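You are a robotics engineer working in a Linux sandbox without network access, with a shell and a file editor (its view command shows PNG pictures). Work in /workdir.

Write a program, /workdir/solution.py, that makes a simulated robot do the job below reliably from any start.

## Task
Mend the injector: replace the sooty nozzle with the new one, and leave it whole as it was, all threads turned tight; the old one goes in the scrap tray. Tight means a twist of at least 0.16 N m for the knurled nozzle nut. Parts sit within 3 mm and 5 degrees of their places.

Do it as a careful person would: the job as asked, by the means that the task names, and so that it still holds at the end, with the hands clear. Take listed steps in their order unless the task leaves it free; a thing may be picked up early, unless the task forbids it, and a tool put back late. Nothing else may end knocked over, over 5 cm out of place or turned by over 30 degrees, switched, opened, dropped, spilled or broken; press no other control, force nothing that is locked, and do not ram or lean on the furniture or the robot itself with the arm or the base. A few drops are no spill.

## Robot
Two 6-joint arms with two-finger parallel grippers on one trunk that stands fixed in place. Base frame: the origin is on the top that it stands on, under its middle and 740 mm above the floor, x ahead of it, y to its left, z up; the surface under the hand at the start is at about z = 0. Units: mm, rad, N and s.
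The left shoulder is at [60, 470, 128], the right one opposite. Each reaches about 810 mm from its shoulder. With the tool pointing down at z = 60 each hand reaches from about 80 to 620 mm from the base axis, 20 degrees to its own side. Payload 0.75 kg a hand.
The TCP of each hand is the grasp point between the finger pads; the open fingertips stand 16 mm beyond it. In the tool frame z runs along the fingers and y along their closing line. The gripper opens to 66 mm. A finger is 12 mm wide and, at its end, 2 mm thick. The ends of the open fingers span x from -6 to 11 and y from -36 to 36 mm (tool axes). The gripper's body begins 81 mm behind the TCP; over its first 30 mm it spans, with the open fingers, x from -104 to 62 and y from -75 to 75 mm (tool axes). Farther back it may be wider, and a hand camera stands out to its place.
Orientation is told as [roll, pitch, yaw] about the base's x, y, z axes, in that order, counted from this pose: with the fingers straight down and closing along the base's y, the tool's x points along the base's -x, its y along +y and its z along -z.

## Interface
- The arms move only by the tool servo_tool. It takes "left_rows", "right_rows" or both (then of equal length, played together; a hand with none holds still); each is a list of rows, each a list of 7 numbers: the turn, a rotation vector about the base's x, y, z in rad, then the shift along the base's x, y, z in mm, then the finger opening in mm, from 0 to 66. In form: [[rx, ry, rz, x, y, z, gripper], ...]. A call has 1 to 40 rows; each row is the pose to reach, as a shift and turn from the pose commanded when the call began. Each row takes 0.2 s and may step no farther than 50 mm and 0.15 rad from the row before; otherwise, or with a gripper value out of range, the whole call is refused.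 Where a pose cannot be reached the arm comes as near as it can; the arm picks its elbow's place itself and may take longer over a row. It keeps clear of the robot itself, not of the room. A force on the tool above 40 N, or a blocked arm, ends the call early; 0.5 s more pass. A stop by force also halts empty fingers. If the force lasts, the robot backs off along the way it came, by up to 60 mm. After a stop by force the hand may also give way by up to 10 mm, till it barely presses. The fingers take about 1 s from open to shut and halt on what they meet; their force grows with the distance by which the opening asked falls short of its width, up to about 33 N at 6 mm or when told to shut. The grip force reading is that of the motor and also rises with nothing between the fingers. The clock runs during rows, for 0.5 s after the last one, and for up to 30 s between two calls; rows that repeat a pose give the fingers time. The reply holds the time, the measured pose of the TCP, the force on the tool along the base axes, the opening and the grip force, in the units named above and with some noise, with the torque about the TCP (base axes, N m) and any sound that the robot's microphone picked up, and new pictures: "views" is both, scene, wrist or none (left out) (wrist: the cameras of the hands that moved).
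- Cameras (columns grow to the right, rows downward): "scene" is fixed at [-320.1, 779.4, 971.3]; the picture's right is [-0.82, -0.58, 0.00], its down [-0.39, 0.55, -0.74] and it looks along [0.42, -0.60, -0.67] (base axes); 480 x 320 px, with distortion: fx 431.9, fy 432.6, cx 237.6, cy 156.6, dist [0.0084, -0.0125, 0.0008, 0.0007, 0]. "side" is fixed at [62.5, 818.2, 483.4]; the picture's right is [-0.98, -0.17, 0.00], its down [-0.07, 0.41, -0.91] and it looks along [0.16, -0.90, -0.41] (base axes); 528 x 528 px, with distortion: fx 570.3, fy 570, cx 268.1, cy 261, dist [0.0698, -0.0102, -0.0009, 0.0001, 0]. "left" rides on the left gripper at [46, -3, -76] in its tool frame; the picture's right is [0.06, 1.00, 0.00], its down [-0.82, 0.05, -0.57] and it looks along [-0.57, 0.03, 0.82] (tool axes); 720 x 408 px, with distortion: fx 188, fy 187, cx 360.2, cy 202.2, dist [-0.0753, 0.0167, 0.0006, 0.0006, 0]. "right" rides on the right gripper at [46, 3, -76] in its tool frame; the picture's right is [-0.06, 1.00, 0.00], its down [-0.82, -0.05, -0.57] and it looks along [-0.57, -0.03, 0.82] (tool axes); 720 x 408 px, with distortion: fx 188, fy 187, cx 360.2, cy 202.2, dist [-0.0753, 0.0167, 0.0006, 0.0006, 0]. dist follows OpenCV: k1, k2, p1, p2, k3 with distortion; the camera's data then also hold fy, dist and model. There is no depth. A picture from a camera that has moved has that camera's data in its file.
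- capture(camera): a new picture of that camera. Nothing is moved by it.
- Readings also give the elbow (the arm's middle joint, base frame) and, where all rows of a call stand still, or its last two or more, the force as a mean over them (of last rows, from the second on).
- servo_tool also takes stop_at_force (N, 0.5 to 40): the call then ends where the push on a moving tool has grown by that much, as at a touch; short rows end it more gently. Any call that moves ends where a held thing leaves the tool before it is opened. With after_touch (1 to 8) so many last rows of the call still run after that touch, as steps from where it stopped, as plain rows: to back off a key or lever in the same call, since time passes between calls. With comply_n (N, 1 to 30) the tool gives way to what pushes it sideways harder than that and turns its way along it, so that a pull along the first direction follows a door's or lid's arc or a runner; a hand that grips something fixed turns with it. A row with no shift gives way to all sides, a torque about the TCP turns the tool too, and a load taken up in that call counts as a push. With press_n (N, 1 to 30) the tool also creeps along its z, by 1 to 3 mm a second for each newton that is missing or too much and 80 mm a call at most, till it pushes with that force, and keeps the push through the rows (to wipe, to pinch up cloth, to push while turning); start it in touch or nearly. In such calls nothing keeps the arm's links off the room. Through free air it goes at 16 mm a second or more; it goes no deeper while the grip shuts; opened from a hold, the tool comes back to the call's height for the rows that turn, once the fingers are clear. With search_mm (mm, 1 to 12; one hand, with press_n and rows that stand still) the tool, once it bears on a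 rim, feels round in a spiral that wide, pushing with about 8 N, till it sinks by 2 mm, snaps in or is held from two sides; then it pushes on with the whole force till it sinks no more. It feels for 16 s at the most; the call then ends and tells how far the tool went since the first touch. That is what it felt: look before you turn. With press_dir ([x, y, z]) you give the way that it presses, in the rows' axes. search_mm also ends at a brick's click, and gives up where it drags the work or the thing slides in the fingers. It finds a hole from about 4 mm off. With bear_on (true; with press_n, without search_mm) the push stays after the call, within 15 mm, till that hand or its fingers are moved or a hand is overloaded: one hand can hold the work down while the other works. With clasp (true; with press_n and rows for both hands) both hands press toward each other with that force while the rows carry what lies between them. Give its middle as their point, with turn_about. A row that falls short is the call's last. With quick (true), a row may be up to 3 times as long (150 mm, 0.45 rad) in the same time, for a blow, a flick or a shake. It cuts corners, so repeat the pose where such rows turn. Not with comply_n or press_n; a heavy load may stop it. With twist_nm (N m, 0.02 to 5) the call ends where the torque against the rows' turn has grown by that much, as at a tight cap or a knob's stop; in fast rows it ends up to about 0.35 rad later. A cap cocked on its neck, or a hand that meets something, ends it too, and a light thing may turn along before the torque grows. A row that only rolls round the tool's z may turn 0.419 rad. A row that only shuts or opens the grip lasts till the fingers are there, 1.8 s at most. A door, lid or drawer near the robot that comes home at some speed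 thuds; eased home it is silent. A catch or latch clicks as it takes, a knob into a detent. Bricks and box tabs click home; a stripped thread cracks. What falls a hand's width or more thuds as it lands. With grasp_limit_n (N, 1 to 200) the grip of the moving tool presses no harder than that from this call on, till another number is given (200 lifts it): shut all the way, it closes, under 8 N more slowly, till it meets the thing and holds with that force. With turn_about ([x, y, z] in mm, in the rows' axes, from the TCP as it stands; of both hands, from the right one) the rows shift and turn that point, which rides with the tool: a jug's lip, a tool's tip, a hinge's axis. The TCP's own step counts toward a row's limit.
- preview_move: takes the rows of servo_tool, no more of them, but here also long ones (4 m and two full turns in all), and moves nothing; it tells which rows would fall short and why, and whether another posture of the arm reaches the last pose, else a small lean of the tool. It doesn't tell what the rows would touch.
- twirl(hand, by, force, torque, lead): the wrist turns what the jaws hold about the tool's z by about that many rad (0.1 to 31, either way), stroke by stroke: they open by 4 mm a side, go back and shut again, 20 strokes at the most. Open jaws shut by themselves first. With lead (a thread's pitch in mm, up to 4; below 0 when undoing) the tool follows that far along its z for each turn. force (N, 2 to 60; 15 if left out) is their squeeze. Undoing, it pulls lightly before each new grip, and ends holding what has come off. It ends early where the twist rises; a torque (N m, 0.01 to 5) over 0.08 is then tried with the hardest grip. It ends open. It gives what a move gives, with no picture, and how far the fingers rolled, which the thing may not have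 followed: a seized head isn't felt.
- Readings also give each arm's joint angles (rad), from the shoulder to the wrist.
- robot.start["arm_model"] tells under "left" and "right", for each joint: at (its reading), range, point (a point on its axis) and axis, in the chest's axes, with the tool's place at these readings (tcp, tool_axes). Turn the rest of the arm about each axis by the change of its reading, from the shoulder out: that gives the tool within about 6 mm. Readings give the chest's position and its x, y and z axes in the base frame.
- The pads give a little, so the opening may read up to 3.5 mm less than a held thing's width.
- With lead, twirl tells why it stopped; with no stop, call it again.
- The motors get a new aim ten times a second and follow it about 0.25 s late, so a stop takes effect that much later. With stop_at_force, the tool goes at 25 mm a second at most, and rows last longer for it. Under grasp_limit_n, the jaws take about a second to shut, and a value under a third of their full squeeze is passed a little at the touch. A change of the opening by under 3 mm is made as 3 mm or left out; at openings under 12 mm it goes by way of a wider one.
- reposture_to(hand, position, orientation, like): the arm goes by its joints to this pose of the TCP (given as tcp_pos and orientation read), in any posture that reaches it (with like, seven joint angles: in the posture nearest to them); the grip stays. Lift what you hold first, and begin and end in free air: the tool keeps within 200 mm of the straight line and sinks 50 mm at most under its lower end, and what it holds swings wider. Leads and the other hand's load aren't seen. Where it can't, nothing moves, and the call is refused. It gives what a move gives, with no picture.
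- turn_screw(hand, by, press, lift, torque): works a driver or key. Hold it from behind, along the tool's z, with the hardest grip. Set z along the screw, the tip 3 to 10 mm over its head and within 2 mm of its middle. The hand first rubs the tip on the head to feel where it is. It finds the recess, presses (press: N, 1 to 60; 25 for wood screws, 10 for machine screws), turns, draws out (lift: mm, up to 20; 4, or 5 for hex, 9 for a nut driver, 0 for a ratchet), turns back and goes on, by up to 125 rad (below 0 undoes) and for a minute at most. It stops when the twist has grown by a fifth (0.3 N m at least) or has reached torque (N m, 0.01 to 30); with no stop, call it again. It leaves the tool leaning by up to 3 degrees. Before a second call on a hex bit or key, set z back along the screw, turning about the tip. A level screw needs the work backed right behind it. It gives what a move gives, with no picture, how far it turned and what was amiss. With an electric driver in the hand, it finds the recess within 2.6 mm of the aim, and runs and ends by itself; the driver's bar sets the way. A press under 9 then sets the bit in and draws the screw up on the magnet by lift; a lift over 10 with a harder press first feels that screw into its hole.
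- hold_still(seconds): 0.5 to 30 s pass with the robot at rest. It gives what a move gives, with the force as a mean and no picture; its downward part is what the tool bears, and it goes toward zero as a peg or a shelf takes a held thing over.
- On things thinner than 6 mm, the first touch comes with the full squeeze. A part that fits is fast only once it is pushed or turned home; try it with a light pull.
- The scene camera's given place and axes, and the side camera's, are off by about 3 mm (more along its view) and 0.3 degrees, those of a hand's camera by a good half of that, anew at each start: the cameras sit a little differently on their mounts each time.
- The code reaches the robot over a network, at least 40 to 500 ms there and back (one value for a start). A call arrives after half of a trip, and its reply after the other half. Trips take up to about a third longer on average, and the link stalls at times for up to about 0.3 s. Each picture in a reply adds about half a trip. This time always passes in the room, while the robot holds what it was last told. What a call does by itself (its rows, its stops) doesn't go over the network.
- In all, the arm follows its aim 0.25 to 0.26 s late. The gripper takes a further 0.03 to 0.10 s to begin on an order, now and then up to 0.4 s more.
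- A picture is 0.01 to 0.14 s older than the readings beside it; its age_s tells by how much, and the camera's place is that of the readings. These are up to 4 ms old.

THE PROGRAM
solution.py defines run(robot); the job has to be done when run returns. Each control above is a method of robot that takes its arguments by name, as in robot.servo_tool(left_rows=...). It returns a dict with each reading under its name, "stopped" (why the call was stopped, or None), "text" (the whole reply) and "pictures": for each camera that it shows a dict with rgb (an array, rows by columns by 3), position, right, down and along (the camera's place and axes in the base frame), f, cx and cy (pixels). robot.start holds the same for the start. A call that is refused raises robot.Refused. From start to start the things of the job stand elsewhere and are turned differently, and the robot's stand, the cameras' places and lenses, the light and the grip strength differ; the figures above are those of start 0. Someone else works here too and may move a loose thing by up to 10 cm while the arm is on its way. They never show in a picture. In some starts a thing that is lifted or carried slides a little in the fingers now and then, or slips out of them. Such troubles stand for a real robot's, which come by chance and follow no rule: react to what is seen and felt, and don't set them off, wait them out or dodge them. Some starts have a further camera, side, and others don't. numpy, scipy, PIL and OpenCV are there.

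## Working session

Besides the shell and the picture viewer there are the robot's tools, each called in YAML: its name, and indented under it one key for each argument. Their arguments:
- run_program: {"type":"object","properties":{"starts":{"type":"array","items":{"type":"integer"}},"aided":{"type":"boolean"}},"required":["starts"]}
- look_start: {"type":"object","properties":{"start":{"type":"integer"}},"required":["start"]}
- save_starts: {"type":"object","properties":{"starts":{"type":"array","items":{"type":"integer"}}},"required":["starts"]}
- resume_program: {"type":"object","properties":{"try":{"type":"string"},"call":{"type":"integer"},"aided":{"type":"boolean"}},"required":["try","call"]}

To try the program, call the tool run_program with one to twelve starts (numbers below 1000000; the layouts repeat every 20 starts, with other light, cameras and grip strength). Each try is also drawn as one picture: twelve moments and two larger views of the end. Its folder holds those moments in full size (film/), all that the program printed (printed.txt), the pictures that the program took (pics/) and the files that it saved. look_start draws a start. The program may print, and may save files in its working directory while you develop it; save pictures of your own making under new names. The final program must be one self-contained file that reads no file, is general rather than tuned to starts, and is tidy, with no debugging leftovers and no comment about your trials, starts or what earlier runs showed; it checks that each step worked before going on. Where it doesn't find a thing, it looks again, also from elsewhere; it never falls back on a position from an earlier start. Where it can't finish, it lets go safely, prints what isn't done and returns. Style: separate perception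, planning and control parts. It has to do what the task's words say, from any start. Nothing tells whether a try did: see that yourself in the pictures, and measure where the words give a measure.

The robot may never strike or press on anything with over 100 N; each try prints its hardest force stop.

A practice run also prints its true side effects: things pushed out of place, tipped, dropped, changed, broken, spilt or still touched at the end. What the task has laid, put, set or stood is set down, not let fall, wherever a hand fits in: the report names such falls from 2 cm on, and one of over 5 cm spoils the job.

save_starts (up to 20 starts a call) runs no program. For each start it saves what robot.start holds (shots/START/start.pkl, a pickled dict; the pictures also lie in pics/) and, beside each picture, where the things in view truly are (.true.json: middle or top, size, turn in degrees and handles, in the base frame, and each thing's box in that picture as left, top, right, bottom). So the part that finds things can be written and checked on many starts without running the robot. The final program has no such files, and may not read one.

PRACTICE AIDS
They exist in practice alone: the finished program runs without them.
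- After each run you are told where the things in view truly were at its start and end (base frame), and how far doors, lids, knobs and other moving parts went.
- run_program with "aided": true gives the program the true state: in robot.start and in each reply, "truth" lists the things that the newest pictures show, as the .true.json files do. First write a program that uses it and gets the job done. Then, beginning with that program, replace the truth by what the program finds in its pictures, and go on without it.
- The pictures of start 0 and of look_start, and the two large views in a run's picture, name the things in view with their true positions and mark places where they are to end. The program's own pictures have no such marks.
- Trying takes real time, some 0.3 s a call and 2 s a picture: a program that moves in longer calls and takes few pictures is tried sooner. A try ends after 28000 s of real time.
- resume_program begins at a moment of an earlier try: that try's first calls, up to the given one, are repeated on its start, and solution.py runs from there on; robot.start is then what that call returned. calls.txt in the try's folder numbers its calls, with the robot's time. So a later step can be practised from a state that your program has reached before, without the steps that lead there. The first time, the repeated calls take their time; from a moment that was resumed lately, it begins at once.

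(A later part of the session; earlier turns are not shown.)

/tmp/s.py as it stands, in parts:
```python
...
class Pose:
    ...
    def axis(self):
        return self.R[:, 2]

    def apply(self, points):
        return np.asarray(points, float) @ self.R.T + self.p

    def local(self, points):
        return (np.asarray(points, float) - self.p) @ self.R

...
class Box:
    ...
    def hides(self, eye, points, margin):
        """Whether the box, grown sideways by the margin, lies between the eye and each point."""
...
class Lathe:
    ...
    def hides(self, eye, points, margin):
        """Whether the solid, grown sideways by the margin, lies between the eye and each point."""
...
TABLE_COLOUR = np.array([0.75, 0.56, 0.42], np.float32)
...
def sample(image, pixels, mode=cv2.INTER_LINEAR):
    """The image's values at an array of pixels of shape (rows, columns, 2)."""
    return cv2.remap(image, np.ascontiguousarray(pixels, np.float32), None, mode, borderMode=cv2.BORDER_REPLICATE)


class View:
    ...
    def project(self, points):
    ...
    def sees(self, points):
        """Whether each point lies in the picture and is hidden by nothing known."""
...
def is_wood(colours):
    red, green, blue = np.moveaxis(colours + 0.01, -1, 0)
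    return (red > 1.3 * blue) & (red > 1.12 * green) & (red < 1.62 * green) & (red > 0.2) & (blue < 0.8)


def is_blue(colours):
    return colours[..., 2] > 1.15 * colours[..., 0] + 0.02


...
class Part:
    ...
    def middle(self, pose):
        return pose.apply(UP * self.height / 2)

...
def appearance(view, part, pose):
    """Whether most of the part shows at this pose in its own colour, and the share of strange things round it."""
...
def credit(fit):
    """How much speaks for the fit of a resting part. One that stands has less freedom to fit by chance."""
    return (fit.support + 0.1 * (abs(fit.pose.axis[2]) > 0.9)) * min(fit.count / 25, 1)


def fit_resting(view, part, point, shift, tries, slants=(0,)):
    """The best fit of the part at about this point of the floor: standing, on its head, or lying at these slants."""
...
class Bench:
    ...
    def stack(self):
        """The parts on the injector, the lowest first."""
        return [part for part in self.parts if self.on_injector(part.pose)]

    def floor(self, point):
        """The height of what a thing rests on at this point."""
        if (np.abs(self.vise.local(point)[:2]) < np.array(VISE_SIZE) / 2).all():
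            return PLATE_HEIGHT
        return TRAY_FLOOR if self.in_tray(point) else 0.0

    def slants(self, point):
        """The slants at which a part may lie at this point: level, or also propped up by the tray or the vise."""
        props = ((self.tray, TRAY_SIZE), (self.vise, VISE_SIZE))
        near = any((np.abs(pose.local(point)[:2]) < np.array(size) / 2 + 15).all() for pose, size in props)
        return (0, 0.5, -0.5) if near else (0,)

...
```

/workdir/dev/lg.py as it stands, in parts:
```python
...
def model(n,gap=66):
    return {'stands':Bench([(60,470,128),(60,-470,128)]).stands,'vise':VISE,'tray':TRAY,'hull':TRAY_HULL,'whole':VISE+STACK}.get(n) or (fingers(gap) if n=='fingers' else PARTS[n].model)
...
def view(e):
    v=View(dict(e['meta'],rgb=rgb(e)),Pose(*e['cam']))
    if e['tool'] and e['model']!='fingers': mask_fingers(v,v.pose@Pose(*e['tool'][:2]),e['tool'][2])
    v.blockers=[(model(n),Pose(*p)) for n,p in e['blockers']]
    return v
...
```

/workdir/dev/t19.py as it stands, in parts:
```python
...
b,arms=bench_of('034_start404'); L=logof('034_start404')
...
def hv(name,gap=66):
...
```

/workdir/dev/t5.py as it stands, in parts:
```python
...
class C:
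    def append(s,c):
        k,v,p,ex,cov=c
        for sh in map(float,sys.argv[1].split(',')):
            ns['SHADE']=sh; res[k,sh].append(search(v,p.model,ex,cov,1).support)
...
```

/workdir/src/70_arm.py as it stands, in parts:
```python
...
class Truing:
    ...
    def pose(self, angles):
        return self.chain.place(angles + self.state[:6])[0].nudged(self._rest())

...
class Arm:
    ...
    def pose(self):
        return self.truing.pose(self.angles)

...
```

```bash
cd /workdir; cat src/60_plan.py
```

```text
# --------------------------------------------------------------------------
# Planning: room, stances and routes
# --------------------------------------------------------------------------

MARGINS = (0, 8, 16, 28)
COLLIDING = 90  # the crowding of points that break all margins
CRAMPED = 500  # the cost of a grip at which the fingertips may touch something else
SPINS = np.radians(np.arange(-180, 180, 10))
MOST_SKEW = np.radians(25)  # of the closing line from level
MOST_LEAN = np.radians(52)
MOST_LEAN_AT_INJECTOR = np.radians(32)
HUB = np.array([210.0, 200.0, 230.0])  # a place of the left hand with room all round it

Plan = namedtuple("Plan", "cost arm grip axes goal")


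def lattice(*ranges):
    return np.stack(np.meshgrid(*(np.linspace(*r) for r in ranges)), -1).reshape(-1, 3)


@lru_cache
def tip_points(gap):
    """Points on the ends of the fingers, in the tool frame."""
    finger = np.r_[lattice((-3, 8, 2), (0, 3, 2), (16, 16, 1)), lattice((-11, 13, 3), (0, 12, 2), (0, -8, 2))]
    return np.r_[at_opening(finger, gap, -1), at_opening(finger, gap, 1)]


@lru_cache
def body_points(gap):
    """Points round the rest of the gripper, in the tool frame."""
    finger = np.r_[lattice((-22, 18, 4), (0, 25, 3), (-20, -32, 2)), lattice((-33, 32, 6), (0, 42, 4), (-45, -45, 1))]
    rail = lattice((-36, 36, 6), (-85, 85, 13), (-76, -100, 2))
    hand_camera = lattice((36, 62, 3), (-20, 20, 4), (-64, -90, 2))
    top_camera = lattice((-112, -48, 6), (-28, 28, 5), (-84, -150, 3))
    wrist = lattice((-50, 50, 3), (-50, 50, 3), (-130, -240, 4))
    return np.r_[at_opening(finger, gap, -1), at_opening(finger, gap, 1), rail, hand_camera, top_camera, wrist]


class Bench:
    """What is known of the things on the table."""

    def __init__(self, shoulders):
        self.parts = self.spacer, self.sooty, self.new, self.nut, self.sleeve = make_parts()
        self.stands = Model(Lathe([(0, TRUNK_RADIUS), (600, TRUNK_RADIUS)], weight=0),
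                            *(Lathe([(0, ARM_BASE_RADIUS), (z, ARM_BASE_RADIUS)], weight=0, centre=(x, y))
                              for x, y, z in shoulders))
        self.vise = self.tray = None
        self.whole = False  # whether the injector is still as it was found
        self.bare = self.covered = np.zeros(GRID.shape[:2], bool)

    def assume_whole(self):
        self.whole = True
        for part in (self.spacer, self.sooty, self.sleeve):
            part.pose = self.seat(part)
        self.nut.pose = self.vise.shifted(UP * NUT_HOME)

    def seat(self, part):
        return self.vise.shifted(UP * part.seat)

    def seats(self, part):
        """The poses at which the part may sit on the injector. That of the nut depends on how far it is turned."""
        heights = [part.seat]
        if part is self.nut:
            heights = [part.seat, NUT_HOME] if part.pose is None else [np.clip(part.pose.p[2], NUT_HOME, part.seat)]
        return [self.vise.shifted(UP * height) for height in heights]

    def over_injector(self, point):
        return point[2] > 60 and np.linalg.norm((point - self.vise.p)[:2]) < 10

    def on_injector(self, pose):
        return pose is not None and self.over_injector(pose.p)

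    def in_tray(self, point):
        return self.tray is not None and (np.abs(self.tray.local(point)[:2]) < np.array(TRAY_SIZE) / 2 - 4).all()

    def stack(self):
        """The parts on the injector, the lowest first."""
        return [part for part in self.parts if self.on_injector(part.pose)]

    def floor(self, point):
        """The height of what a thing rests on at this point."""
        if (np.abs(self.vise.local(point)[:2]) < np.array(VISE_SIZE) / 2).all():
            return PLATE_HEIGHT
        return TRAY_FLOOR if self.in_tray(point) else 0.0

    def slants(self, point):
        """The slants at which a part may lie at this point: level, or also propped up by the tray or the vise."""
        props = ((self.tray, TRAY_SIZE), (self.vise, VISE_SIZE))
        near = any((np.abs(pose.local(point)[:2]) < np.array(size) / 2 + 15).all() for pose, size in props)
        return (0, 0.5, -0.5) if near else (0,)

    def clearing(self, part, pose):
        """How far the hand must rise from its grip on the part to be clear, with the part or without it."""
        return max(part.headroom, part.stations[0] - pose.p[2] if self.on_injector(pose) else 36)

    def blockers(self, but=None):
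        """The models of the known things with their poses, without the given model."""
        things = [(self.stands, Pose()), (VISE, self.vise), (TRAY, self.tray)]
        things += [(part.model, part.pose) for part in self.parts]
        return [(model, pose) for model, pose in things if pose is not None and model is not but]

    def room(self, but=None, injector=True):
        """The free room over the table, without this part and, if asked, without the injector."""
        # What covers the table and is not known is taken to rise steeply, as a leaning card does.
        depth = cv2.distanceTransform(np.uint8(self.covered), cv2.DIST_L2, 3) * CELL
        heights = np.where(self.covered, np.minimum(3 * depth, 270), -100).astype(np.float32)
        floor = np.dstack([GRID, np.zeros(GRID.shape[:2])])

        def stand(inside, height):
            heights[inside] = np.maximum(heights[inside], height)

        def round_about(point, radius):
            return np.linalg.norm(GRID - point[:2], axis=-1) < radius + CELL / 2

        for shape in self.stands.shapes:
            height, radius = shape.profile[-1]
            stand(round_about(shape.centre, radius), height)
        if self.tray is not None:
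            beyond = (np.abs(self.tray.local(floor)[..., :2]) - np.array(TRAY_SIZE) / 2).max(-1)
            stand(np.abs(beyond + 3) < 6, 25)
        if self.vise is not None:
            local = np.abs(self.vise.local(floor)[..., :2])
            stand((local < [43, 59]).all(-1), 15)
            stand((local < [31, 31]).all(-1), 42)
            stand((local < [38, 9]).all(-1), 62)
            if injector:
                stand(round_about(self.vise.p, 13), 84)
        for part in self.parts:
            if part.pose is not None and part is not but and (injector or not self.on_injector(part.pose)):
                top = part.pose.apply(part.rims())[:, 2].max()
                for height in (0, part.height / 2, part.height):
                    stand(round_about(part.pose.apply(UP * height), part.radius), top)
        return Room(heights)


class Room:
    """A map of heights, grown by each of the margins."""

    def __init__(self, heights):
        self.layers = np.dstack([cv2.dilate(heights, disc(margin)) + 0.6 * margin for margin in MARGINS]).clip(-2)

    def crowding(self, points):
        """Nothing where a set of points keeps the widest margin, and more for each margin that it breaks."""
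        shares = np.mean(points[..., 2:] < self.layers[cells(points)], axis=-2)
        return (shares > 0) @ np.array([60, 25, 8, 2]) + 60 * shares.sum(-1)


def stances(pose, direction):
    """The tool's axes, all round the axis of a part at this pose, that hold that axis in this direction."""
    first = turn_between(direction, pose.axis)
    fingers, down = (np.cross(pose.axis, way) for way in (first[:, 2], -UP))
    lowest = np.arctan2(np.cross(fingers, down) @ pose.axis, fingers @ down)
    return turn(np.outer(lowest + SPINS, pose.axis)) @ first


class Site:
    """A pose at which a part is to be gripped or let go, with the room round it."""

    def __init__(self, bench, part, pose):
        self.part, self.pose, self.rise = part, pose, UP * bench.clearing(part, pose)
        self.room = bench.room(but=part, injector=not bench.on_injector(pose))
        self.most_lean = MOST_LEAN_AT_INJECTOR if bench.on_injector(pose) else MOST_LEAN

    def stance(self, chain, grip, direction, limit=np.inf, leeway=0.0):
        """The cost and the tool's axes of the best stance for this grip from which the hand can also rise.

        The leeway is the share of the reserves of lean and reach that may be used up.
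        """
        axes = stances(self.pose, direction)
        lean, askew = np.arccos(np.clip(-axes[:, 2, 2], -1, 1)), np.arcsin(np.abs(axes[:, 2, 1]).clip(0, 1))
        roll = wrap(np.arctan2(-axes[:, 0, 1], axes[:, 1, 1]) - chain.bearing(self.pose.p))
        costs = 20 * lean + 30 * lean ** 2 + 80 * askew + 1.5 * np.abs(roll) + 10 * leeway
        fit = (lean < self.most_lean + 0.15 * leeway) & (askew < MOST_SKEW) & (costs < limit)
        tools = [grip.tool_pose(self.pose, R) for R in axes[fit]]
        if tools:
            body, tips = (self.room.crowding(np.array([tool.apply(points(grip.opening)) for tool in tools]))
                          for points in (body_points, tip_points))
            costs = np.where(body < COLLIDING, costs[fit] + body + 0.5 * tips + CRAMPED * (tips > COLLIDING), np.inf)
            for i in np.argsort(costs)[:np.sum(costs < limit)]:
                poses = tools[i], tools[i].shifted(self.rise)
                if all(chain.posture(pose, RESERVE * (1 - leeway)) is not None for pose in poses):
                    return costs[i], tools[i].R
        return np.inf, None

    def axes_with_load(self, arm):
        """The tool's axes for the part as it lies in the arm's fingers by now, or None."""
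        options = (self.stance(arm.chain, arm.grip, arm.hold.axis, leeway=share) for share in (0, 0.4, 0.8))
        return min(options, key=lambda option: option[0])[1]


def plan_carry(arms, start, end):
    """The best way to carry a part between two sites, with the first arm preferred, or None."""
    best = Plan(np.inf, None, None, None, end.pose)
    for (rank, arm), grip in itertools.product(enumerate(arms), start.part.grips):
        for direction in grip.directions():
            cost = 12 * rank + grip.cost
            first, axes = start.stance(arm.chain, grip, direction, best.cost - cost)
            if axes is not None:
                cost += first + end.stance(arm.chain, grip, direction, best.cost - cost - first)[0]
                best = Plan(cost, arm, grip, axes, end.pose) if cost < best.cost else best
    return best if best.arm else None


def cheapest(plans):
    return min(filter(None, plans), key=lambda plan: plan.cost, default=None)


def rest_sites(bench, part):
    """Bare places round the vise where the part can stand, the nearest and roomiest first."""
    taken = ~bench.bare | (bench.room(but=part).layers[..., 0] > 0)
    space = cv2.distanceTransform(np.uint8(~taken), cv2.DIST_L2, 5) * CELL
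    options = []
    for radius in (105, 125, 150, 180, 220):
        for angle in np.arange(0, 2 * np.pi, np.pi / 12):
            point = bench.vise.p + radius * np.array([np.cos(angle), np.sin(angle), 0])
            if space[cells(point)] > 36 and not bench.in_tray(point):
                options.append((0.15 * radius + 0.3 * max(0, 70 - space[cells(point)]) - 0.02 * point[0], point))
    chosen = []
    for _, point in sorted(options, key=lambda option: option[0]):
        if all(np.linalg.norm(point - other) > 45 for other in chosen):
            chosen.append(point)
            yield Site(bench, part, part.resting(point))


def plan_aside(arm, bench, part):
    """The carry that stands the part on the table, or None."""
    start = Site(bench, part, part.pose)
    plans = filter(None, (plan_carry([arm], start, rest) for rest in rest_sites(bench, part)))
    return cheapest(plan._replace(cost=plan.cost + 2 * rank) for rank, plan in enumerate(itertools.islice(plans, 4)))


def first_carries(arms, bench, part, goals):
    """Groups of carries that lead toward one of the goals, the more direct ones first.

    They end on the table where the part must change hands, be stood up, or first be laid so that it can be stood up.
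    """
    start, ends = Site(bench, part, part.pose), [Site(bench, part, goal) for goal in goals]
    yield [plan_carry(arms, start, end) for end in ends]
    rests = (rest for rest in rest_sites(bench, part) if plan_carry(arms, rest, ends[0]))
    rests = list(itertools.islice(rests, 6))
    yield [plan_carry(arms, start, rest) for rest in rests]
    for rest in rests:
        sites = [Site(bench, part, pose) for pose in part.lying(rest.pose.p, 12)]
        pairs = [(plan_carry(arms, start, site), plan_carry(arms, site, rest)) for site in sites]
        yield [first._replace(cost=first.cost + second.cost) for first, second in pairs if first and second]


def plan_step(arms, bench, part, goals):
    """The most direct carry toward one of the goals that is not cramped, or else the least cramped one, or None."""
    best = None
    for plans in first_carries(arms, bench, part, goals):
        best = cheapest([best, *plans])
        if best and best.cost < CRAMPED:
            break
    return best


def plan_hover(arms, bench, part, pose):
    """An arm and a pose of its tool from which it has a close view of a part at this pose, or None."""
    site = Site(bench, part, pose.shifted(UP * bench.clearing(part, pose)))
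    site.rise = 0
    plan = plan_carry(arms, site, site)
    return plan and (plan.arm, plan.grip.tool_pose(site.pose, plan.axes))


def highest_over(chain, pose, height):
    """The joint angles for the pose raised to this height, or as near to it as the arm reaches."""
    for z in np.arange(height, pose.p[2], -8):
        angles = chain.posture(Pose(pose.R, [*pose.p[:2], z]), RESERVE)
        if angles is not None:
            return angles
    return chain.posture(pose)


def plan_route(chain, angles, goal, points, room):
    """The lowest way up, over and down from these joint angles to the goal that has room for the points.

    If the direct way has none, it leads by the hub, and the wrist rolls there.
    Returns the poses between which the joints move evenly, or None.
    """
    start, best_cost, best = chain.place(angles)[0], np.inf, None
    hub = chain.posture(Pose(TOOL_DOWN, chain.on_own_side(HUB)))[:5]
    for height in np.arange(max(min(start.p[2], goal.p[2]), 76), 340, 12):
        first, last = (highest_over(chain, pose, height) for pose in (start, goal))
        if last is None or 0.12 * height > best_cost:
            break
        first = angles if first is None else first
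        for stops in ([first, last], [first, np.r_[hub, first[5]], np.r_[hub, last[5]], last]):
            cost = 0.12 * height + 15 * (len(stops) - 2)
            if cost < best_cost:
                way = np.linspace(stops[:-1], stops[1:], 30).reshape(-1, 6)
                crowding = room.crowding(np.array([chain.place(between)[0].apply(points) for between in way]))
                cost += crowding.max() + 0.1 * crowding.sum()
            if cost < best_cost:
                best_cost, best = cost, [chain.place(stop)[0] for stop in stops]
    return best


def plan_view(chain, point, lean):
    """A pose for looking down on the point from high up, drawn toward the shoulder as far as the reach demands."""
    axes = tool_axes(0, lean)
    for share in np.arange(0, 1, 0.02):
        x, y = point[:2] + share * (chain.shoulder[:2] - point[:2])
        pose = Pose(axes, [np.clip(x - 10, 165, 270), y, 405] - axes @ chain.wrist)
        if chain.posture(pose, RESERVE) is not None:
            return pose
    return None
```

```bash
cd /workdir; cat src/70_arm.py; cat dev/t19.py; cat dev/t18.py; cat dev/t15.py
```

```text
# --------------------------------------------------------------------------
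# Control: one arm
# --------------------------------------------------------------------------

ROW_TIME = 0.2
MOST_ROWS = 40
OPEN = 66.0


class Trouble(Exception):
    """A step that cannot be done."""


class Mishap(Trouble):
    """A step that has failed this time."""


class Play:
    """How far each joint's command must lead it before it moves, learnt as it moves.

    Its state is each joint's sag, half of its play from friction, and the error
    in the commanded pose as it is kept here (a turn in the tool's axes, a shift).
    """

    def __init__(self):
        half = np.array([2.5, 17, 6, 4, 3.5, 3]) * 1e-3
        self.state = np.r_[np.array([0, -8, -6, 0, -4, 0]) * 1e-3, half]
        self.covariance = np.diag(np.r_[np.full(6, 0.008), 0.2 * half, np.full(3, 0.003), np.full(3, 2.0)] ** 2)

    def lead(self, ways):
        return self.state[:6] + ways * self.state[6:]

    def least_lead(self):
        return np.clip(0, self.lead(-1), self.lead(1))

    def blur(self, travel):
        self.covariance += np.diag(np.r_[np.full(6, 0.0005 + 0.01 * travel), np.full(6, 0.0002), np.zeros(6)] ** 2)

    def lose_aim(self, scale=1.0):
        self.covariance[12:], self.covariance[:, 12:] = 0, 0
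        self.covariance[12:, 12:] = spread(0.012 * scale, 4 * scale)

    def learn(self, ways, leads, noise, aim, jacobian, free):
        """Take in the leads that were found after a move, and return the corrected aim.

        Leads far beyond what friction explains tell of a touch or, in free air, of a wrong aim.
        """
        in_base = np.eye(6)
        in_base[:3, :3] = aim.R
        effect = np.c_[np.eye(6), np.diag(ways), -np.linalg.pinv(jacobian, 1e-5) @ in_base]
        surprise = leads - self.lead(ways)
        odd = surprise ** 2 > 25 * (np.diag(effect @ self.covariance @ effect.T) + noise ** 2)
        if not free:
            noise = np.where(odd, np.abs(surprise), noise)
        elif odd.any():
            self.lose_aim(max(1, np.abs(surprise).max() / 0.012))
        shared = self.covariance @ effect.T
        gain = shared @ np.linalg.inv(effect @ shared + np.diag(noise ** 2))
        step = gain @ surprise
        self.covariance = symmetric(self.covariance - gain @ shared.T)
        self.state = np.clip(self.state + step[:12], np.repeat([-0.05, 0.001], 6), np.repeat([0.05, 0.04], 6))
        return aim.nudged(in_base @ step[12:])


class Truing:
    """Where the tool truly is for given joint readings, learnt from pictures of the vise.

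    Its state is an offset for each joint, a shift of the base, and a small
    local rest that fades as the hand moves away.
    """

    LOCAL = np.r_[np.ones(3) * 0.005, np.ones(3) * 0.7]

    def __init__(self, chain):
        self.chain = chain
        self.state = np.zeros(14)
        self.covariance = np.diag(np.r_[np.ones(6) * 0.03, 7, 7, self.LOCAL] ** 2)

    def _rest(self):
        return self.state[8:] + np.r_[0, 0, 0, self.state[6:8], 0]

    def pose(self, angles):
        return self.chain.place(angles + self.state[:6])[0].nudged(self._rest())

    def angles(self, pose, near):
        angles = self.chain.solve(pose.nudged(-self._rest()), near + self.state[:6])
        return None if angles is None else angles - self.state[:6]

    def fade(self, distance):
        keep = np.r_[np.ones(8), np.full(6, np.exp(-(distance + 2) / 150))]
        self.state *= keep
        self.covariance *= np.outer(keep, keep)
        self.covariance += np.diag(np.r_[np.zeros(8), self.LOCAL ** 2] * (1 - keep ** 2))

    def _effect(self, angles, point):
        """How a fixed thing at this point seems to move for each part of the state."""
        tool, jacobian = self.chain.place(angles + self.state[:6])
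        carry = np.eye(6)
        carry[3:, :3] = -skew(point - tool.p)
        return -carry @ np.c_[jacobian, np.eye(6)[:, 3:5], np.eye(6)]

    def doubt(self, angles, point):
        """The covariance of where a fixed thing at this point seems to be."""
        effect = self._effect(angles, point)
        return effect @ self.covariance @ effect.T

    def level(self, angles, seen):
        """The pose on the table that explains best why a thing that stands there seems to be at this pose."""
        flat, free = stood(seen), spread([0, 0, 1], [300, 300, 0])
        return flat.nudged(free @ np.linalg.solve(free + self.doubt(angles, seen.p), flat.motion_to(seen)))

    def learn(self, angles, known, fit, doubt):
        """Take in the fit of a thing whose pose is known, made with this doubt."""
        gain = self.covariance @ self._effect(angles, known.p).T @ np.linalg.inv(doubt)
        self.state += gain @ known.motion_to(fit.pose)
        self.covariance = symmetric(self.covariance - gain @ (doubt - fit.covariance) @ gain.T)


class Arm:
    """One arm with its gripper and camera. Poses are true ones, not the motors' readings."""

    def __init__(self, robot, hand):
        self.robot, self.hand = robot, hand
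        self.chain = Chain(robot.start, hand)
        self.truing, self.play = Truing(self.chain), Play()
        self.reading, self.opening, self.trued = None, OPEN, False
        self.load = self.grip = None
        self.hold = self.first_hold = None  # the load's pose in the tool frame, now and when it was gripped
        self._take(robot.start)
        self.lose_aim()
        self.mount = self.reading.inverse() @ View.given_pose(robot.start["pictures"][hand])
        self.mount_doubt = spread(0.004, 2.5)
        self.true_mount(self.view_of(robot.start["pictures"][hand]))

    def _take(self, reply):
        self.reply = reply
        reading = Pose(Rotation.from_euler("xyz", reply[self.hand + "_orientation"]).as_matrix() @ TOOL_DOWN,
                       reply[self.hand + "_tcp_pos"])
        if self.reading is not None:
            self.truing.fade(np.linalg.norm(self.reading.motion_to(reading) * LEVER))
        coarse = np.array(reply[self.hand + "_joint angles"], float)[JOINTS] * self.chain.signs
        fine = self.chain.solve(reading, coarse)
        self.reading, self.angles = reading, coarse if fine is None else fine
        self.gap = reply[self.hand + "_finger_gap"]
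        return reply

    @property
    def pose(self):
        return self.truing.pose(self.angles)

    @property
    def load_pose(self):
        return self.pose @ self.hold

    def placing(self, goal, axes):
        """The tool's pose, with about these axes, that brings its load to the goal."""
        axes = turn_between(axes @ self.hold.axis, goal.axis) @ axes
        return Pose(axes, goal.p - axes @ self.hold.p)

    def _leads(self):
        aimed = self.chain.solve(self.aim, self.angles)
        return self.play.lead(np.zeros(6)) if aimed is None else aimed - self.angles

    def _send(self, aims, **options):
        for first in range(0, len(aims), MOST_ROWS):
            batch = aims[first:first + MOST_ROWS]
            rows = [[*map(float, self.aim.motion_to(aim)), float(self.opening)] for aim in batch]
            reply = self._take(self.robot.servo_tool(**{self.hand + "_rows": rows}, **options))
            self.aim = batch[-1]
            if reply["stopped"]:
                self.lose_aim()
                break
        if self.load is not None and self.gap < self.grip.width - 5:
            part, self.load.pose, self.load = self.load, self.load_pose, None
            part.forget()
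            raise Mishap(f"the {part.name} is not in the fingers")
        return reply

    def lose_aim(self):
        """A call that is stopped leaves the measured pose as the commanded one."""
        self.aim = self.chain.place(self.angles + self.play.least_lead())[0]
        self.play.lose_aim()

    def _learn(self, ways, noise, travel, free=False):
        self.play.blur(travel)
        self.aim = self.play.learn(ways, self._leads(), noise, self.aim, self.chain.place(self.angles)[1], free)

    def _drive(self, path, learn=True, free=False):
        """Run through these joint angles, one a row, taking up the play of each joint that turns round."""
        start = angles = self.angles
        leads, ways, aims = self._leads(), np.zeros(6), []
        for k, goal in enumerate(path):
            ahead = path[min(k + 2, len(path) - 1)] - angles
            moving = np.abs(ahead) > 0.0007
            ways = np.where(moving, np.sign(ahead), ways)
            leads = np.where(moving, self.play.lead(ways), leads)
            if k == 0 and len(path) > 1:
                aims.append(self.chain.place(angles + leads)[0])
            angles = np.where(moving, goal, angles)
            aims.append(self.chain.place(angles + leads)[0])
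        reply = self._send(split_rows(self.aim, aims) + aims[-1:])
        if reply["stopped"]:
            raise Mishap(f"the {self.hand} hand met something")
        if learn:
            self._learn(ways, np.where(ways, 0.0025, 1), np.abs(self.angles - start)[:5].max(), free)

    def _angles_for(self, pose, near):
        angles = self.truing.angles(pose, near)
        if angles is None:
            raise Mishap(f"the {self.hand} hand cannot reach {np.round(pose.p)}")
        return angles

    def move(self, target, speed=100.0):
        """Go straight to the pose."""
        start = self.pose
        motion = start.motion_to(target)
        path = [self.angles]
        for share in easing(motion, speed):
            path.append(self._angles_for(start.nudged(share * motion), path[-1]))
        self._drive(path[1:])

    def swing(self, target, speed):
        """Go to the pose through free air, with all joints moving evenly."""
        posture = self.chain.posture(target)
        goal = self._angles_for(target, self.angles if posture is None else posture)
        motion = self.pose.motion_to(target)
        motion[:3] = UP * np.abs(goal - self.angles).max()
        self._drive([self.angles + share * (goal - self.angles) for share in easing(motion, speed)], free=True)
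        if np.linalg.norm(self.pose.p - target.p) > 30:
            raise Mishap(f"the {self.hand} hand fell short of {np.round(target.p)}")

    def travel(self, target, room, opening=None):
        """Go to the pose over whatever stands in the way; empty fingers take the opening once they are up."""
        load = []
        if self.load is not None:
            load, opening = [self.hold.apply(self.load.rims()) + UP * sag for sag in (0, 10)], None
        gap = round(max(self.gap, opening or 0))
        points = np.concatenate([tip_points(gap), body_points(gap), *load])
        angles = self.chain.solve(self.pose, self.angles)
        route = plan_route(self.chain, self.angles if angles is None else angles, target, points, room)
        if route is None:
            raise Mishap(f"the {self.hand} hand has no way to {np.round(target.p)}")
        if route[0].p[2] > self.pose.p[2] + 3:
            self.move(route[0])
        self.opening = opening or self.opening
        for stop in route[1:]:
            self.swing(stop, 110 if load else 160)
        if route[-1].p[2] > target.p[2] + 1:
            self.move(target)

    def _miss(self, target, point):
        """How far a point that rides with the tool is from its place at the target, with the joints' effect on it."""
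        pose, jacobian = self.pose, self.chain.place(self.angles + self.truing.state[:6])[1]
        jacobian[3:] -= skew(pose.R @ point) @ jacobian[:3]
        return np.r_[pose.motion_to(target)[:3], target.apply(point) - pose.apply(point)], jacobian

    def _correct(self, miss, jacobian, weights, learn=True):
        """One small step against the miss. What is too fine for the large joints is left to the wrist."""
        miss, jacobian = miss * weights, jacobian * weights[:, None]
        step = np.linalg.lstsq(jacobian, miss, rcond=None)[0]
        used = np.abs(step) > [0.0012, 0.004, 0.004, 0.004, 0, 0.01]
        step[:] = 0
        step[used] = np.linalg.lstsq(jacobian[:, used], miss, rcond=None)[0]
        self._drive([self.angles + step], learn)

    def settle(self, target, point=(0, 0, PAD_Z), tolerance=0.7, height_weight=0.35):
        """Correct the pose till the point is within the tolerance of its place."""
        weights = np.array([40, 40, 10, 1, 1, height_weight])
        for _ in range(10):
            miss, jacobian = self._miss(target, point)
            if np.linalg.norm(miss * weights) < tolerance:
                break
            self._correct(miss, jacobian, weights)

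    def slide(self, target, point, step, slack=0.0):
        """Go up or down to the pose in steps that keep the point in line. Returns how far short it has ended.

        It gives way to what stops the hand, and does so sooner within the slack of the end.
        """
        weights, stalls = np.array([60, 60, 10, 1, 1, 1]), 0
        way = np.sign(self._miss(target, point)[0][5])
        for _ in range(60):
            miss, jacobian = self._miss(target, point)
            left = way * miss[5]
            if left < 1:
                break
            miss[5] = way * (min(step, left + 1) if stalls == 0 else 3 + 2.5 * (stalls - 1))
            self._correct(miss, jacobian, weights, learn=False)
            stalls = stalls + 1 if left - way * self._miss(target, point)[0][5] < 0.6 else 0
            if stalls == (2 if left < slack else 4):
                break
        return way * self._miss(target, point)[0][5]

    def roll(self, angle, rise=0.0, rate=0.4, learn=False, **options):
        """Turn the wrist by the angle with the other joints at ease. False if the call was stopped."""
        raised = self._angles_for(self.pose.shifted(UP * rise), self.angles)
        start = self.angles + self.play.lead(np.zeros(6))
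        change = raised - self.angles + np.eye(6)[5] * angle
        count = int(abs(angle) / rate) + 1
        aims = [self.chain.place(start + change * k / count)[0] for k in range(count + 1)]
        reply = self._send(split_rows(self.aim, aims[:1]) + aims[1:] + aims[-1:], **options)
        if learn and not reply["stopped"]:
            self._learn(np.eye(6)[5] * np.sign(angle), self.play.state[6:], 0)
        return not reply["stopped"]

    def wring(self, angle):
        """Command the wrist further round by the angle. Returns the torque on the tool, anticlockwise from above."""
        reply = self._send([self.aim.nudged(np.r_[-self.aim.axis * angle, 0, 0, 0])])
        return float(-self.reading.axis @ reply[self.hand + "_torque"])

    def mean_twist(self):
        return float(np.mean([self.wring(0) for _ in range(3)]))

    def set_opening(self, opening):
        self.opening = min(opening, OPEN)
        self._send([self.aim] * 2)

    def grasp(self, part, grip):
        """Shut the fingers on the part, which they draw to their middle."""
        hold = self.pose.inverse() @ part.pose
        axes = turn_between(hold.axis, grip.squared(hold.axis)) @ hold.R
        gripped = hold.apply(UP * grip.height) * [1, 0, 1]
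        self.hold = self.first_hold = Pose(axes, gripped - axes[:, 2] * grip.height)
        self.load, self.grip = part, grip
        self.set_opening(0)
        if self.gap > grip.width + 4:
            self.let_go(grip.opening)
            raise Mishap(f"the fingers do not close on the {part.name}")

    def let_go(self, opening):
        self.roll(0)
        self.load = None
        self.set_opening(opening)

    def look(self):
        return self.view_of(self.robot.capture(camera=self.hand)["pictures"][self.hand])

    def view_of(self, picture):
        view = View(picture, self.pose @ self.mount)
        mask_fingers(view, self.pose, self.gap)
        return view

    def true_mount(self, view):
        """Learn how the camera sits on the hand from where the empty fingers show."""
        own = copy.copy(view)
        own.pose, own.free, own.blockers = self.mount, np.ones_like(view.free), []
        fit = search(own, fingers(self.gap), Pose(), self.mount_doubt, 2)
        if fit.support > 0.5:
            self.mount = fit.pose.inverse() @ self.mount
            self.mount_doubt = fit.covariance + spread(0.0002, 0.03)
            view.pose = self.pose @ self.mount

    def true_on(self, view, model, known):
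        """Learn where the hand truly is from a thing of known pose, and move the view there."""
        doubt = self.truing.doubt(self.angles, known.p)
        fit = search(view, model, known, doubt)
        if fit.support < 0.5 or fit.count < 40:
            return False
        self.truing.learn(self.angles, known, fit, doubt)
        view.pose = self.pose @ self.mount
        return True

    def true_hold(self, view):
        """Learn how the load lies in the fingers."""
        fit = fit_held(view, self.load, self.grip, self.pose @ self.first_hold, self.pose)
        if fit is not None:
            self.hold = self.pose.inverse() @ fit.pose
        self.load.pose = self.load_pose


def easing(motion, speed):
    """The shares of a motion, one a row, that ease in and out at this speed."""
    length = max(np.linalg.norm(motion[3:]), 250 * np.linalg.norm(motion[:3]))
    count = int(1.25 * length / (speed * ROW_TIME)) + 1
    steps = np.arange(1, count + 1) / count
    return steps - np.sin(2 * np.pi * steps) / (8 * np.pi)


def split_rows(start, aims):
    """The aims with others put between them where a step would be too long for a row."""
    rows = []
    for aim in aims:
        motion = start.motion_to(aim)
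        count = int(max(np.linalg.norm(motion[:3]) / 0.145, np.linalg.norm(motion[3:]) / 48)) + 1
        rows += [start.nudged(motion * k / count) for k in range(1, count + 1)]
        start = aim
    return rows
from t11 import *
b,arms=bench_of('034_start404'); L=logof('034_start404')
b.sooty.pose=Pose(*[e for e in L if e['model']=='sooty nozzle' and e['who']=='spot'][-1]['fit']); b.new.pose=b.seat(b.new); b.nut.pose=None
b.sleeve.pose=Pose(*[e for e in L if e['model']=='sleeve' and e['who']=='spot' and e['fit'][1][2]<50][0]['fit']); b.whole=False
print(b.vise.p,b.tray.p,b.sooty.pose.p,b.sleeve.pose.p)
def hv(name,gap=66):
    m=picture('/workdir/runs/033_start404/pics/%s.png'%name); hand=name.split('_')[1]
    es=[e for e in L if e['who']=='true_on' and e['tool'] and (e['meta']['position'][1]-e['cam'][1][1])!=0 and np.linalg.norm(np.array(e['meta']['position'])-m['position'])<200]
    v=View(m); best=None
    for e in sorted(es,key=lambda e:np.linalg.norm(np.array(e['meta']['position'])-m['position']))[:8:2]:
        g=View.given_pose(e['meta']); c=Pose(*e['cam']); G=View.given_pose(m)
        v=View(m,Pose(c.R@g.R.T@G.R,G.p+c.p-g.p)); mask_fingers(v,v.pose@Pose(*e['tool'][:2]),gap); v.blockers=b.blockers(but=VISE)
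        f=search(v,VISE,b.vise,spread(0.04,10),6)
        if best is None or f.merit>best[0].merit: best=f,v
    f,v=best; print(name,'vise',round(f.support,2),f.count)
    if f.support>.5: v.pose=b.vise@f.pose.inverse()@v.pose
    v.blockers=b.blockers(); return v
if __name__=='__main__':
  ims=[]
  for n,gap in (('342_right',66),('351_left',53),('399_left',53)):
    v=hv(n,gap); print(v.pose.p); best=[]
    for x in range(215,290,15):
        for y in range(0,60,15):
            p=np.array([x,y,0.]); p[2]=b.floor(p)
            f=fit_resting(v,b.nut,p,6,1,b.slants(p)); best.append((credit(f),f))
    best.sort(key=lambda t:-t[0]); im=v.rgb.copy()
    for c,f in best[:4]: print('%.2f'%c,'%.2f'%f.support,f.count,b.nut.middle(f.pose),f.pose.axis,appearance(v,b.nut,f.pose))
    im=cv2.resize(im,None,fx=3,fy=3,interpolation=cv2.INTER_CUBIC)
    for p in Trace(v,b.nut.model,best[0][1].pose).pixels: cv2.circle(im,tuple(((p+.5)*3).astype(int)),1,(0,255,0),-1)
    ims.append(im[150:900,750:1400])
  cv2.imwrite('../v/a.png',np.hstack(ims)[...,::-1])
from lg import *
NAMES={'sooty nozzle':'sooty nozzle','new nozzle':'new nozzle','nut':'knurled nozzle nut','sleeve':'copper sealing sleeve','spacer':'nozzle spacer'}
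def app(view, part, pose):
    eye, rims = view.pose.p, view.project(pose.apply(part.rims()))
    pixels = np.stack(np.meshgrid(*np.linspace(rims.min(0) - 8, rims.max(0) + 8, 60).T), -1)
    colours = sample(view.image, pixels).reshape(-1, 3)
    rays = view.rays(pixels) * (np.linalg.norm(part.middle(pose) - eye) - part.radius)
    inside, near = (part.model.hides(pose.local(eye), pose.local(eye + 3 * rays), margin) for margin in (-0.5, 2))
    seen = view.sees(eye + rays)
    own, around = seen & inside, seen & ~near
    if own.sum() <= 0.55 * inside.sum() or not around.any():
        return (round(own.sum()/inside.sum(),2),)
    shade = np.clip(np.median(colours[around, 0]) / TABLE_COLOUR[0], 0.45, 1.1)
    foreign = view.sees(view.on_level(pixels, 0)) & ~is_wood(colours) & ~is_red(colours)
    red = is_red(colours[own] / shade) & (colours[own, 0] > 0.25 * shade)
    return tuple(np.round([part.colour(colours[own] / shade).mean(), red.mean(), foreign[around].mean()],2))
res={}
for d in sorted(glob.glob('/workdir/runs/0[23][0-9]_*/log.pkl')):
    r=d.split('/')[-2]; L=logof(r); V=None
    for i,e in enumerate(L):
        if e['truth'] is None or e['who'] not in('spot','identify') or e['expected'][1][2]>60 or e['model']!='sooty nozzle': continue
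        q=PARTS[e['model']]; t=[x for x in e['truth'] if x['name']==NAMES[e['model']]]; P=Pose(*e['fit'])
        if e['support']>0.43 and (e['who']=='identify' or i%3==0 or r.endswith('202')):
            true=bool(t) and np.linalg.norm(q.middle(P)-t[0]['centre'])<30
            print(r,i,e['who'],true,round(e['support'],2),app(view(e),q,P))
from lg import *
NAMES={'sooty nozzle':'sooty nozzle','new nozzle':'new nozzle','nut':'knurled nozzle nut','sleeve':'copper sealing sleeve','spacer':'nozzle spacer'}
res={}
for d in sorted(glob.glob('/workdir/runs/0[23][0-9]_*/log.pkl')):
    r=d.split('/')[-2]; L=logof(r); V=None
    for i,e in enumerate(L):
        if e['truth'] is None or e['who'] not in('spot','identify') or e['expected'][1][2]>60: continue
        q=PARTS[e['model']]; t=[x for x in e['truth'] if x['name']==NAMES[e['model']]]; P=Pose(*e['fit'])
        if e['support']>0.43 and (e['who']=='identify' or i%3==0):
            true=bool(t) and np.linalg.norm(q.middle(P)-t[0]['centre'])<30
            ok,f=appearance(view(e),q,P); res.setdefault((q.name,bool(true),bool(ok and f<0.3)),[]).append('%s#%d:%.2f'%(r[2:].replace('_start',':'),i,f))
for k,v in sorted(res.items()): print(k,len(v),' '.join(v) if k[1]!=k[2] else ' '.join(x for x in v if x[-4:]>'0.15' and x[-4:]<'0.45'))
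```

```bash
cd /workdir; ls runs/033*404*/; cat runs/033*404*/printed.txt; tail -60 runs/033*404*/calls.txt | cut -c1-200
```

```text
calls.txt
film
film.png
pics
printed.txt
solution.py
While trying to put the nut on: the nut is not in the fingers.
While trying to put the nut on: the nut is the other way round.
While trying to put the nut on: the nut is the other way round.
While trying to put the nut on: the left hand met something.
While trying to put the nut on: the left hand met something.
While trying to put the nut on: something is in the way of the fingers at the nut.
While trying to put the nut on: the left hand met something.
While trying to put the nut on: the left hand met something.
While trying to put the nut on: the left hand met something.
While trying to put the nut on: the left hand met something.
While trying to put the nut on: the left hand met something.
While trying to put the nut on: the left hand met something.
While trying to put the nut on: the left hand met something.
While trying to put the nut on: the left hand met something.
While trying to put the nut on: something is in the way of the fingers at the nut.
Stopped, as too much has gone wrong. Not done: look the injector over; put the nut on; turn the nut tight; put the sleeve on.
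404 923.2 s servo_tool
405 924.3 s servo_tool
406 924.5 s capture
407 941.3 s servo_tool
408 945.4 s servo_tool
409 951.1 s servo_tool
410 953.5 s servo_tool
411 953.7 s capture
412 956.2 s servo_tool
413 959.0 s servo_tool
414 964.6 s servo_tool
415 968.7 s servo_tool
416 969.8 s servo_tool
417 969.9 s capture
418 986.9 s servo_tool
419 991.0 s servo_tool
420 996.6 s servo_tool
421 999.0 s servo_tool
422 999.2 s capture
423 1001.7 s servo_tool
424 1004.7 s servo_tool
425 1010.2 s servo_tool
426 1014.5 s servo_tool
427 1015.6 s servo_tool
428 1015.7 s capture
429 1032.5 s servo_tool
430 1036.6 s servo_tool
431 1042.2 s servo_tool
432 1044.7 s servo_tool
433 1044.9 s capture
434 1047.4 s servo_tool
435 1050.3 s servo_tool
436 1055.7 s servo_tool
437 1059.8 s servo_tool
438 1060.9 s servo_tool
439 1061.1 s capture
440 1077.9 s servo_tool
441 1082.0 s servo_tool
442 1087.6 s servo_tool
443 1090.0 s servo_tool
444 1090.2 s capture
445 1092.8 s servo_tool
446 1095.7 s servo_tool
447 1101.2 s servo_tool
448 1105.3 s servo_tool
449 1106.4 s servo_tool
450 1106.5 s capture
451 1123.3 s servo_tool
452 1127.4 s servo_tool
453 1133.0 s servo_tool
454 1135.5 s servo_tool
455 1135.6 s capture
456 1138.0 s servo_tool
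457 1138.2 s capture
458 1139.5 s servo_tool
459 1140.7 s servo_tool
460 1141.7 s servo_tool
461 1142.8 s servo_tool
462 1145.6 s servo_tool
463 1151.1 s servo_tool
```

```bash
cd /workdir/dev; cat lg.py; cat t11.py | head -40; cat > t20.py <<'E'
from t19 import *
def shares(view, part, pose):
    eye, rims = view.pose.p, view.project(pose.apply(part.rims()))
    pixels = np.stack(np.meshgrid(*np.linspace(rims.min(0) - 8, rims.max(0) + 8, 60).T), -1)
    colours = sample(view.image, pixels).reshape(-1, 3)
    rays = view.rays(pixels) * (np.linalg.norm(part.middle(pose) - eye) - part.radius)
    inside, near = (part.model.hides(pose.local(eye), pose.local(eye + 3 * rays), margin) for margin in (-0.5, 2))
    seen = view.sees(eye + rays)
    own, around = seen & inside, seen & ~near
    if not own.any() or not around.any(): return None
    shade = np.clip(np.median(colours[around, 0]) / TABLE_COLOUR[0], 0.45, 1.1)
    c=colours[own]/shade
    return np.round([own.sum()/inside.sum(), part.colour(c).mean(), is_blue(colours[own]).mean(), (colours[own,2]>1.3*colours[own,0]+0.02).mean(), is_wood(colours[own]).mean(), (part.colour(c)&~is_blue(colours[own])&~is_wood(colours[own])).mean()],2)
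if __name__=='__main__':
  for n,gap in (('342_right',66),('351_left',53),('399_left',53)):
    v=hv(n,gap); best=[]
    for x in range(215,290,15):
        for y in range(-30,60,15):
            p=np.array([x,y,0.]); p[2]=b.floor(p)
            f=fit_resting(v,b.nut,p,6,1,b.slants(p)); best.append((credit(f),f))
    best.sort(key=lambda t:-t[0])
    for c,f in best[:6]: print('%.2f'%c,'%.2f'%f.support,f.count,b.vise.local(b.nut.middle(f.pose)).round(),f.pose.axis.round(2),appearance(v,b.nut,f.pose),shares(v,b.nut,f.pose))
E
time python3 t20.py
```

```text
import sys,pickle,glob,numpy as np,cv2; sys.path.insert(0,'/workdir/dev')
from lib import *
ns=load(); globals().update(ns)
np.set_printoptions(precision=2,suppress=True,linewidth=200)
PARTS={p.name:p for p in make_parts()}
def rundir(run):
    g=sorted(glob.glob(f'/workdir/runs/*{run}')); return g[-1]
def logof(run):
    d=rundir(run); L=pickle.load(open(d+'/log.pkl','rb'))
    for e in L: e['dir']=d
    return L
def model(n,gap=66):
    return {'stands':Bench([(60,470,128),(60,-470,128)]).stands,'vise':VISE,'tray':TRAY,'hull':TRAY_HULL,'whole':VISE+STACK}.get(n) or (fingers(gap) if n=='fingers' else PARTS[n].model)
import functools,json
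@functools.lru_cache(None)
def files(d):
    caps=[int(l.split()[0]) for l in open(d+'/calls.txt') if 'capture' in l]
    fs=sorted((f for f in glob.glob(d+'/pics/*.png') if not f.split('/')[-1].startswith('000_')),key=lambda f:int(f.split('/')[-1].split('_')[0]))
    return dict(zip(caps,fs))
def picture(f):
    m=json.load(open(f[:-4]+'.json')); m['rgb']=cv2.imread(f)[...,::-1].copy(); return m
def rgb(e):
    n,c=e['n']
    if c=='hand': c=min(('left','right'),key=lambda h:np.abs(np.array(json.load(open(e['dir']+'/pics/000_%s.json'%h))['position'])-e['meta']['position']).sum())
    f=files(e['dir'])[n] if n else e['dir']+'/pics/000_%s.png'%c
    return cv2.imread(f)[...,::-1].copy()
def view(e):
    v=View(dict(e['meta'],rgb=rgb(e)),Pose(*e['cam']))
    if e['tool'] and e['model']!='fingers': mask_fingers(v,v.pose@Pose(*e['tool'][:2]),e['tool'][2])
    v.blockers=[(model(n),Pose(*p)) for n,p in e['blockers']]
    return v
def show(v): return np.clip(v.image[::-1,::-1,::-1]*255,0,255).astype(np.uint8)
if __name__=='__main__':
    # lg.py RUN i,j,k [cols] [size]: fit overlays; prefix f for the full picture, e to add the expected pose, r for raw
    L=logof(sys.argv[1]); ims=[]; labels=[]; size=int(sys.argv[4]) if len(sys.argv)>4 else 320
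    for k in sys.argv[2].split(','):
        e=L[int(k.lstrip('fer'))]; v=view(e); m=model(e['model'],e['tool'][2] if e['tool'] else 66)
        if k[0]=='f':
            im=np.clip(v.image[...,::-1]*255,0,255).astype(np.uint8)
            for u in Trace(v,m,Pose(*e['fit'])).pixels: im[int(round(u[1])),int(round(u[0]))]=(0,255,0)
            ims.append(cv2.resize(im[::-1,::-1],(720,408)))
        else: ims.append(overlay(ns,v,[(m,Pose(*e['fit']))]+([(m,Pose(*e['expected']))] if k[0]=='e' else []),size,dots=k[0]!='r'))
        labels.append('%s %s %.2f'%(k,e['model'],e['support']))
    sheet(ims,int(sys.argv[3]) if len(sys.argv)>3 else 4,labels=labels)
from lg import *
import time
class A_:
    def __init__(s,st,h): s.chain=Chain(st,h); s.hand=h
st=pickle.load(open('/workdir/shots/0/start.pkl','rb'))
def bench_of(r):
    L=logof(r); arms=[A_(st,h) for h in ('left','right')]; b=Bench([a.chain.shoulder for a in arms])
    b.vise=Pose(*[e for e in L if e['who']=='true_on'][0]['expected']); b.assume_whole()
    b.tray=stood(Pose(*[e for e in L if e['model']=='hull' and e['support']>0.45][-1]['fit']))
    z=np.load(L[0]['dir']+'/chart.npz'); b.bare,b.covered=z['bare'],z['covered']
    if b.vise.p[1]<5: arms.reverse()
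    return b,arms
def free(b,room,q,pose):
    P=pose.apply(np.concatenate([q.rims()*[1,1,k] for k in (0.33,0.66,1)])); P=P[P[:,2]<q.radius+3]
    return (room.layers[...,0][cells(P)]<P[:,2]*0+2).all()
if __name__=='__main__':
  rng=np.random.default_rng(int(sys.argv[1])); tot=0; bad=0
  for r in sys.argv[2:]:
    b,arms=bench_of(r); b.sleeve.pose=plan_aside(arms[0],b,b.sleeve).goal; b.nut.pose=plan_aside(arms[0],b,b.nut).goal; s=r[4:]
    for k in range(8):
        q=[b.nut,b.new,b.sleeve,b.sooty][k%4]; keep=q.pose; q.pose=None; room=b.room()
        while True:
            p=b.vise.p+np.r_[rng.normal(size=2)*110,0]; h=rng.uniform(0,6.3); pose=q.resting(p,np.pi/2,h)
            if free(b,room,q,pose) and not b.in_tray(p) and p[0]>-40: break
        roll=np.array([-np.sin(h),np.cos(h),0]); hit=''
        for d in range(0,int(rng.uniform(0,160)),2):
            if not free(b,room,q,pose.shifted(roll*2)): hit='*'; break
            pose=pose.shifted(roll*2)
        q.pose=pose; t=time.time()
        floor=b.tray.apply(UP*4); goals=[q.resting(floor)]+q.lying(floor,8) if q is b.sooty else [b.seat(q)]
        p=plan_step(arms,b,q,goals); tot+=1; bad+=p is None or p.cost>CRAMPED
        s+=' | %s%s%s '%(q.name[:3],hit,q.middle(pose)[:2].round().astype(int))+('NONE' if p is None else '%.0f%s%s'%(p.cost,'E' if p.grip.endwise else 'n' if p.grip.cost else '','' if p.goal.axis[2]>.5 else 'L'))+' %.0fs'%(time.time()-t)
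        q.pose=keep
    print(s,flush=True)
  print(bad,'of',tot)
[228.65 -47.41   0.  ] [139.97 130.37  -0.  ] [141.69 128.47   3.63] [ 229.3  -171.83   -0.91]
342_right vise 0.8 119
0.77 0.77 65 [ 3. 13. 33.] [ 0.93 -0.02  0.37] (np.True_, np.float64(0.0)) [0.82 0.37 0.45 0.25 0.   0.  ]
0.67 0.67 98 [19. 34. 25.] [-0.02 -1.    0.01] (np.True_, np.float64(0.0)) [0.82 0.89 0.84 0.35 0.   0.16]
0.67 0.67 82 [ 6. 21. 32.] [-0.92  0.01 -0.39] (np.True_, np.float64(0.0)) [1.   0.51 0.58 0.36 0.   0.01]
0.66 0.66 101 [20. 34. 25.] [ 0.03 -1.   -0.  ] (np.True_, np.float64(0.0)) [0.82 0.89 0.84 0.34 0.   0.16]
0.65 0.65 101 [20. 34. 24.] [ 0.03 -1.   -0.  ] (np.True_, np.float64(0.0)) [0.81 0.89 0.84 0.34 0.   0.16]
0.65 0.65 114 [ 8. 43. 26.] [-0.92  0.01 -0.39] (np.True_, np.float64(0.0)) [1.   0.77 0.86 0.43 0.   0.12]
351_left vise 0.87 102
0.89 0.89 63 [16. 14. 25.] [-1.    0.01 -0.1 ] (False, 1.0) [0.33 0.96 0.37 0.06 0.   0.61]
0.89 0.89 77 [10. 28. 37.] [-0.02 -0.99 -0.14] (np.True_, np.float64(0.0)) [0.93 0.93 0.44 0.08 0.01 0.52]
0.78 0.78 86 [12. 30. 26.] [-0.02 -0.99 -0.14] (np.True_, np.float64(0.0)) [0.74 0.99 0.44 0.05 0.   0.56]
0.76 0.76 96 [23. 28. 36.] [-0.01 -0.99 -0.14] (np.True_, np.float64(0.0)) [0.97 1.   0.28 0.05 0.   0.71]
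0.72 0.82 22 [-17.  28.  24.] [ 0.25 -0.97 -0.  ] (False, 1.0) [0.22 0.31 0.77 0.63 0.   0.18]
0.71 0.71 44 [14. 12. 35.] [-0.99  0.   -0.15] (np.True_, np.float64(0.0)) [0.64 0.91 0.4  0.09 0.   0.56]
399_left vise 0.88 100
0.87 0.87 36 [-1.  9. 36.] [ 0.86 -0.04 -0.51] (False, 1.0) [0.41 0.94 0.5  0.09 0.   0.48]
0.78 0.78 30 [-0.  4. 37.] [ 0.86 -0.01 -0.52] (False, 1.0) [0.33 0.9  0.51 0.09 0.   0.43]
0.77 0.77 29 [-11.  20.  34.] [-0.22  0.85 -0.49] (False, 1.0) [0.23 0.67 0.48 0.3  0.   0.46]
0.73 0.87 21 [-15.  29.  24.] [ 0.1  -0.99 -0.  ] (False, 1.0) [0.18 0.46 0.59 0.44 0.   0.4 ]
0.68 0.68 112 [11. 30. 23.] [0.03 0.99 0.14] (False, 1.0) [0.48 1.   0.38 0.03 0.   0.62]
0.66 0.66 52 [11. 30. 14.] [ 0.04 -1.   -0.  ] (False, 1.0) [0.5  1.   0.38 0.01 0.   0.62]
real	1m17.530s
user	2m33.356s
sys	0m0.076s
```

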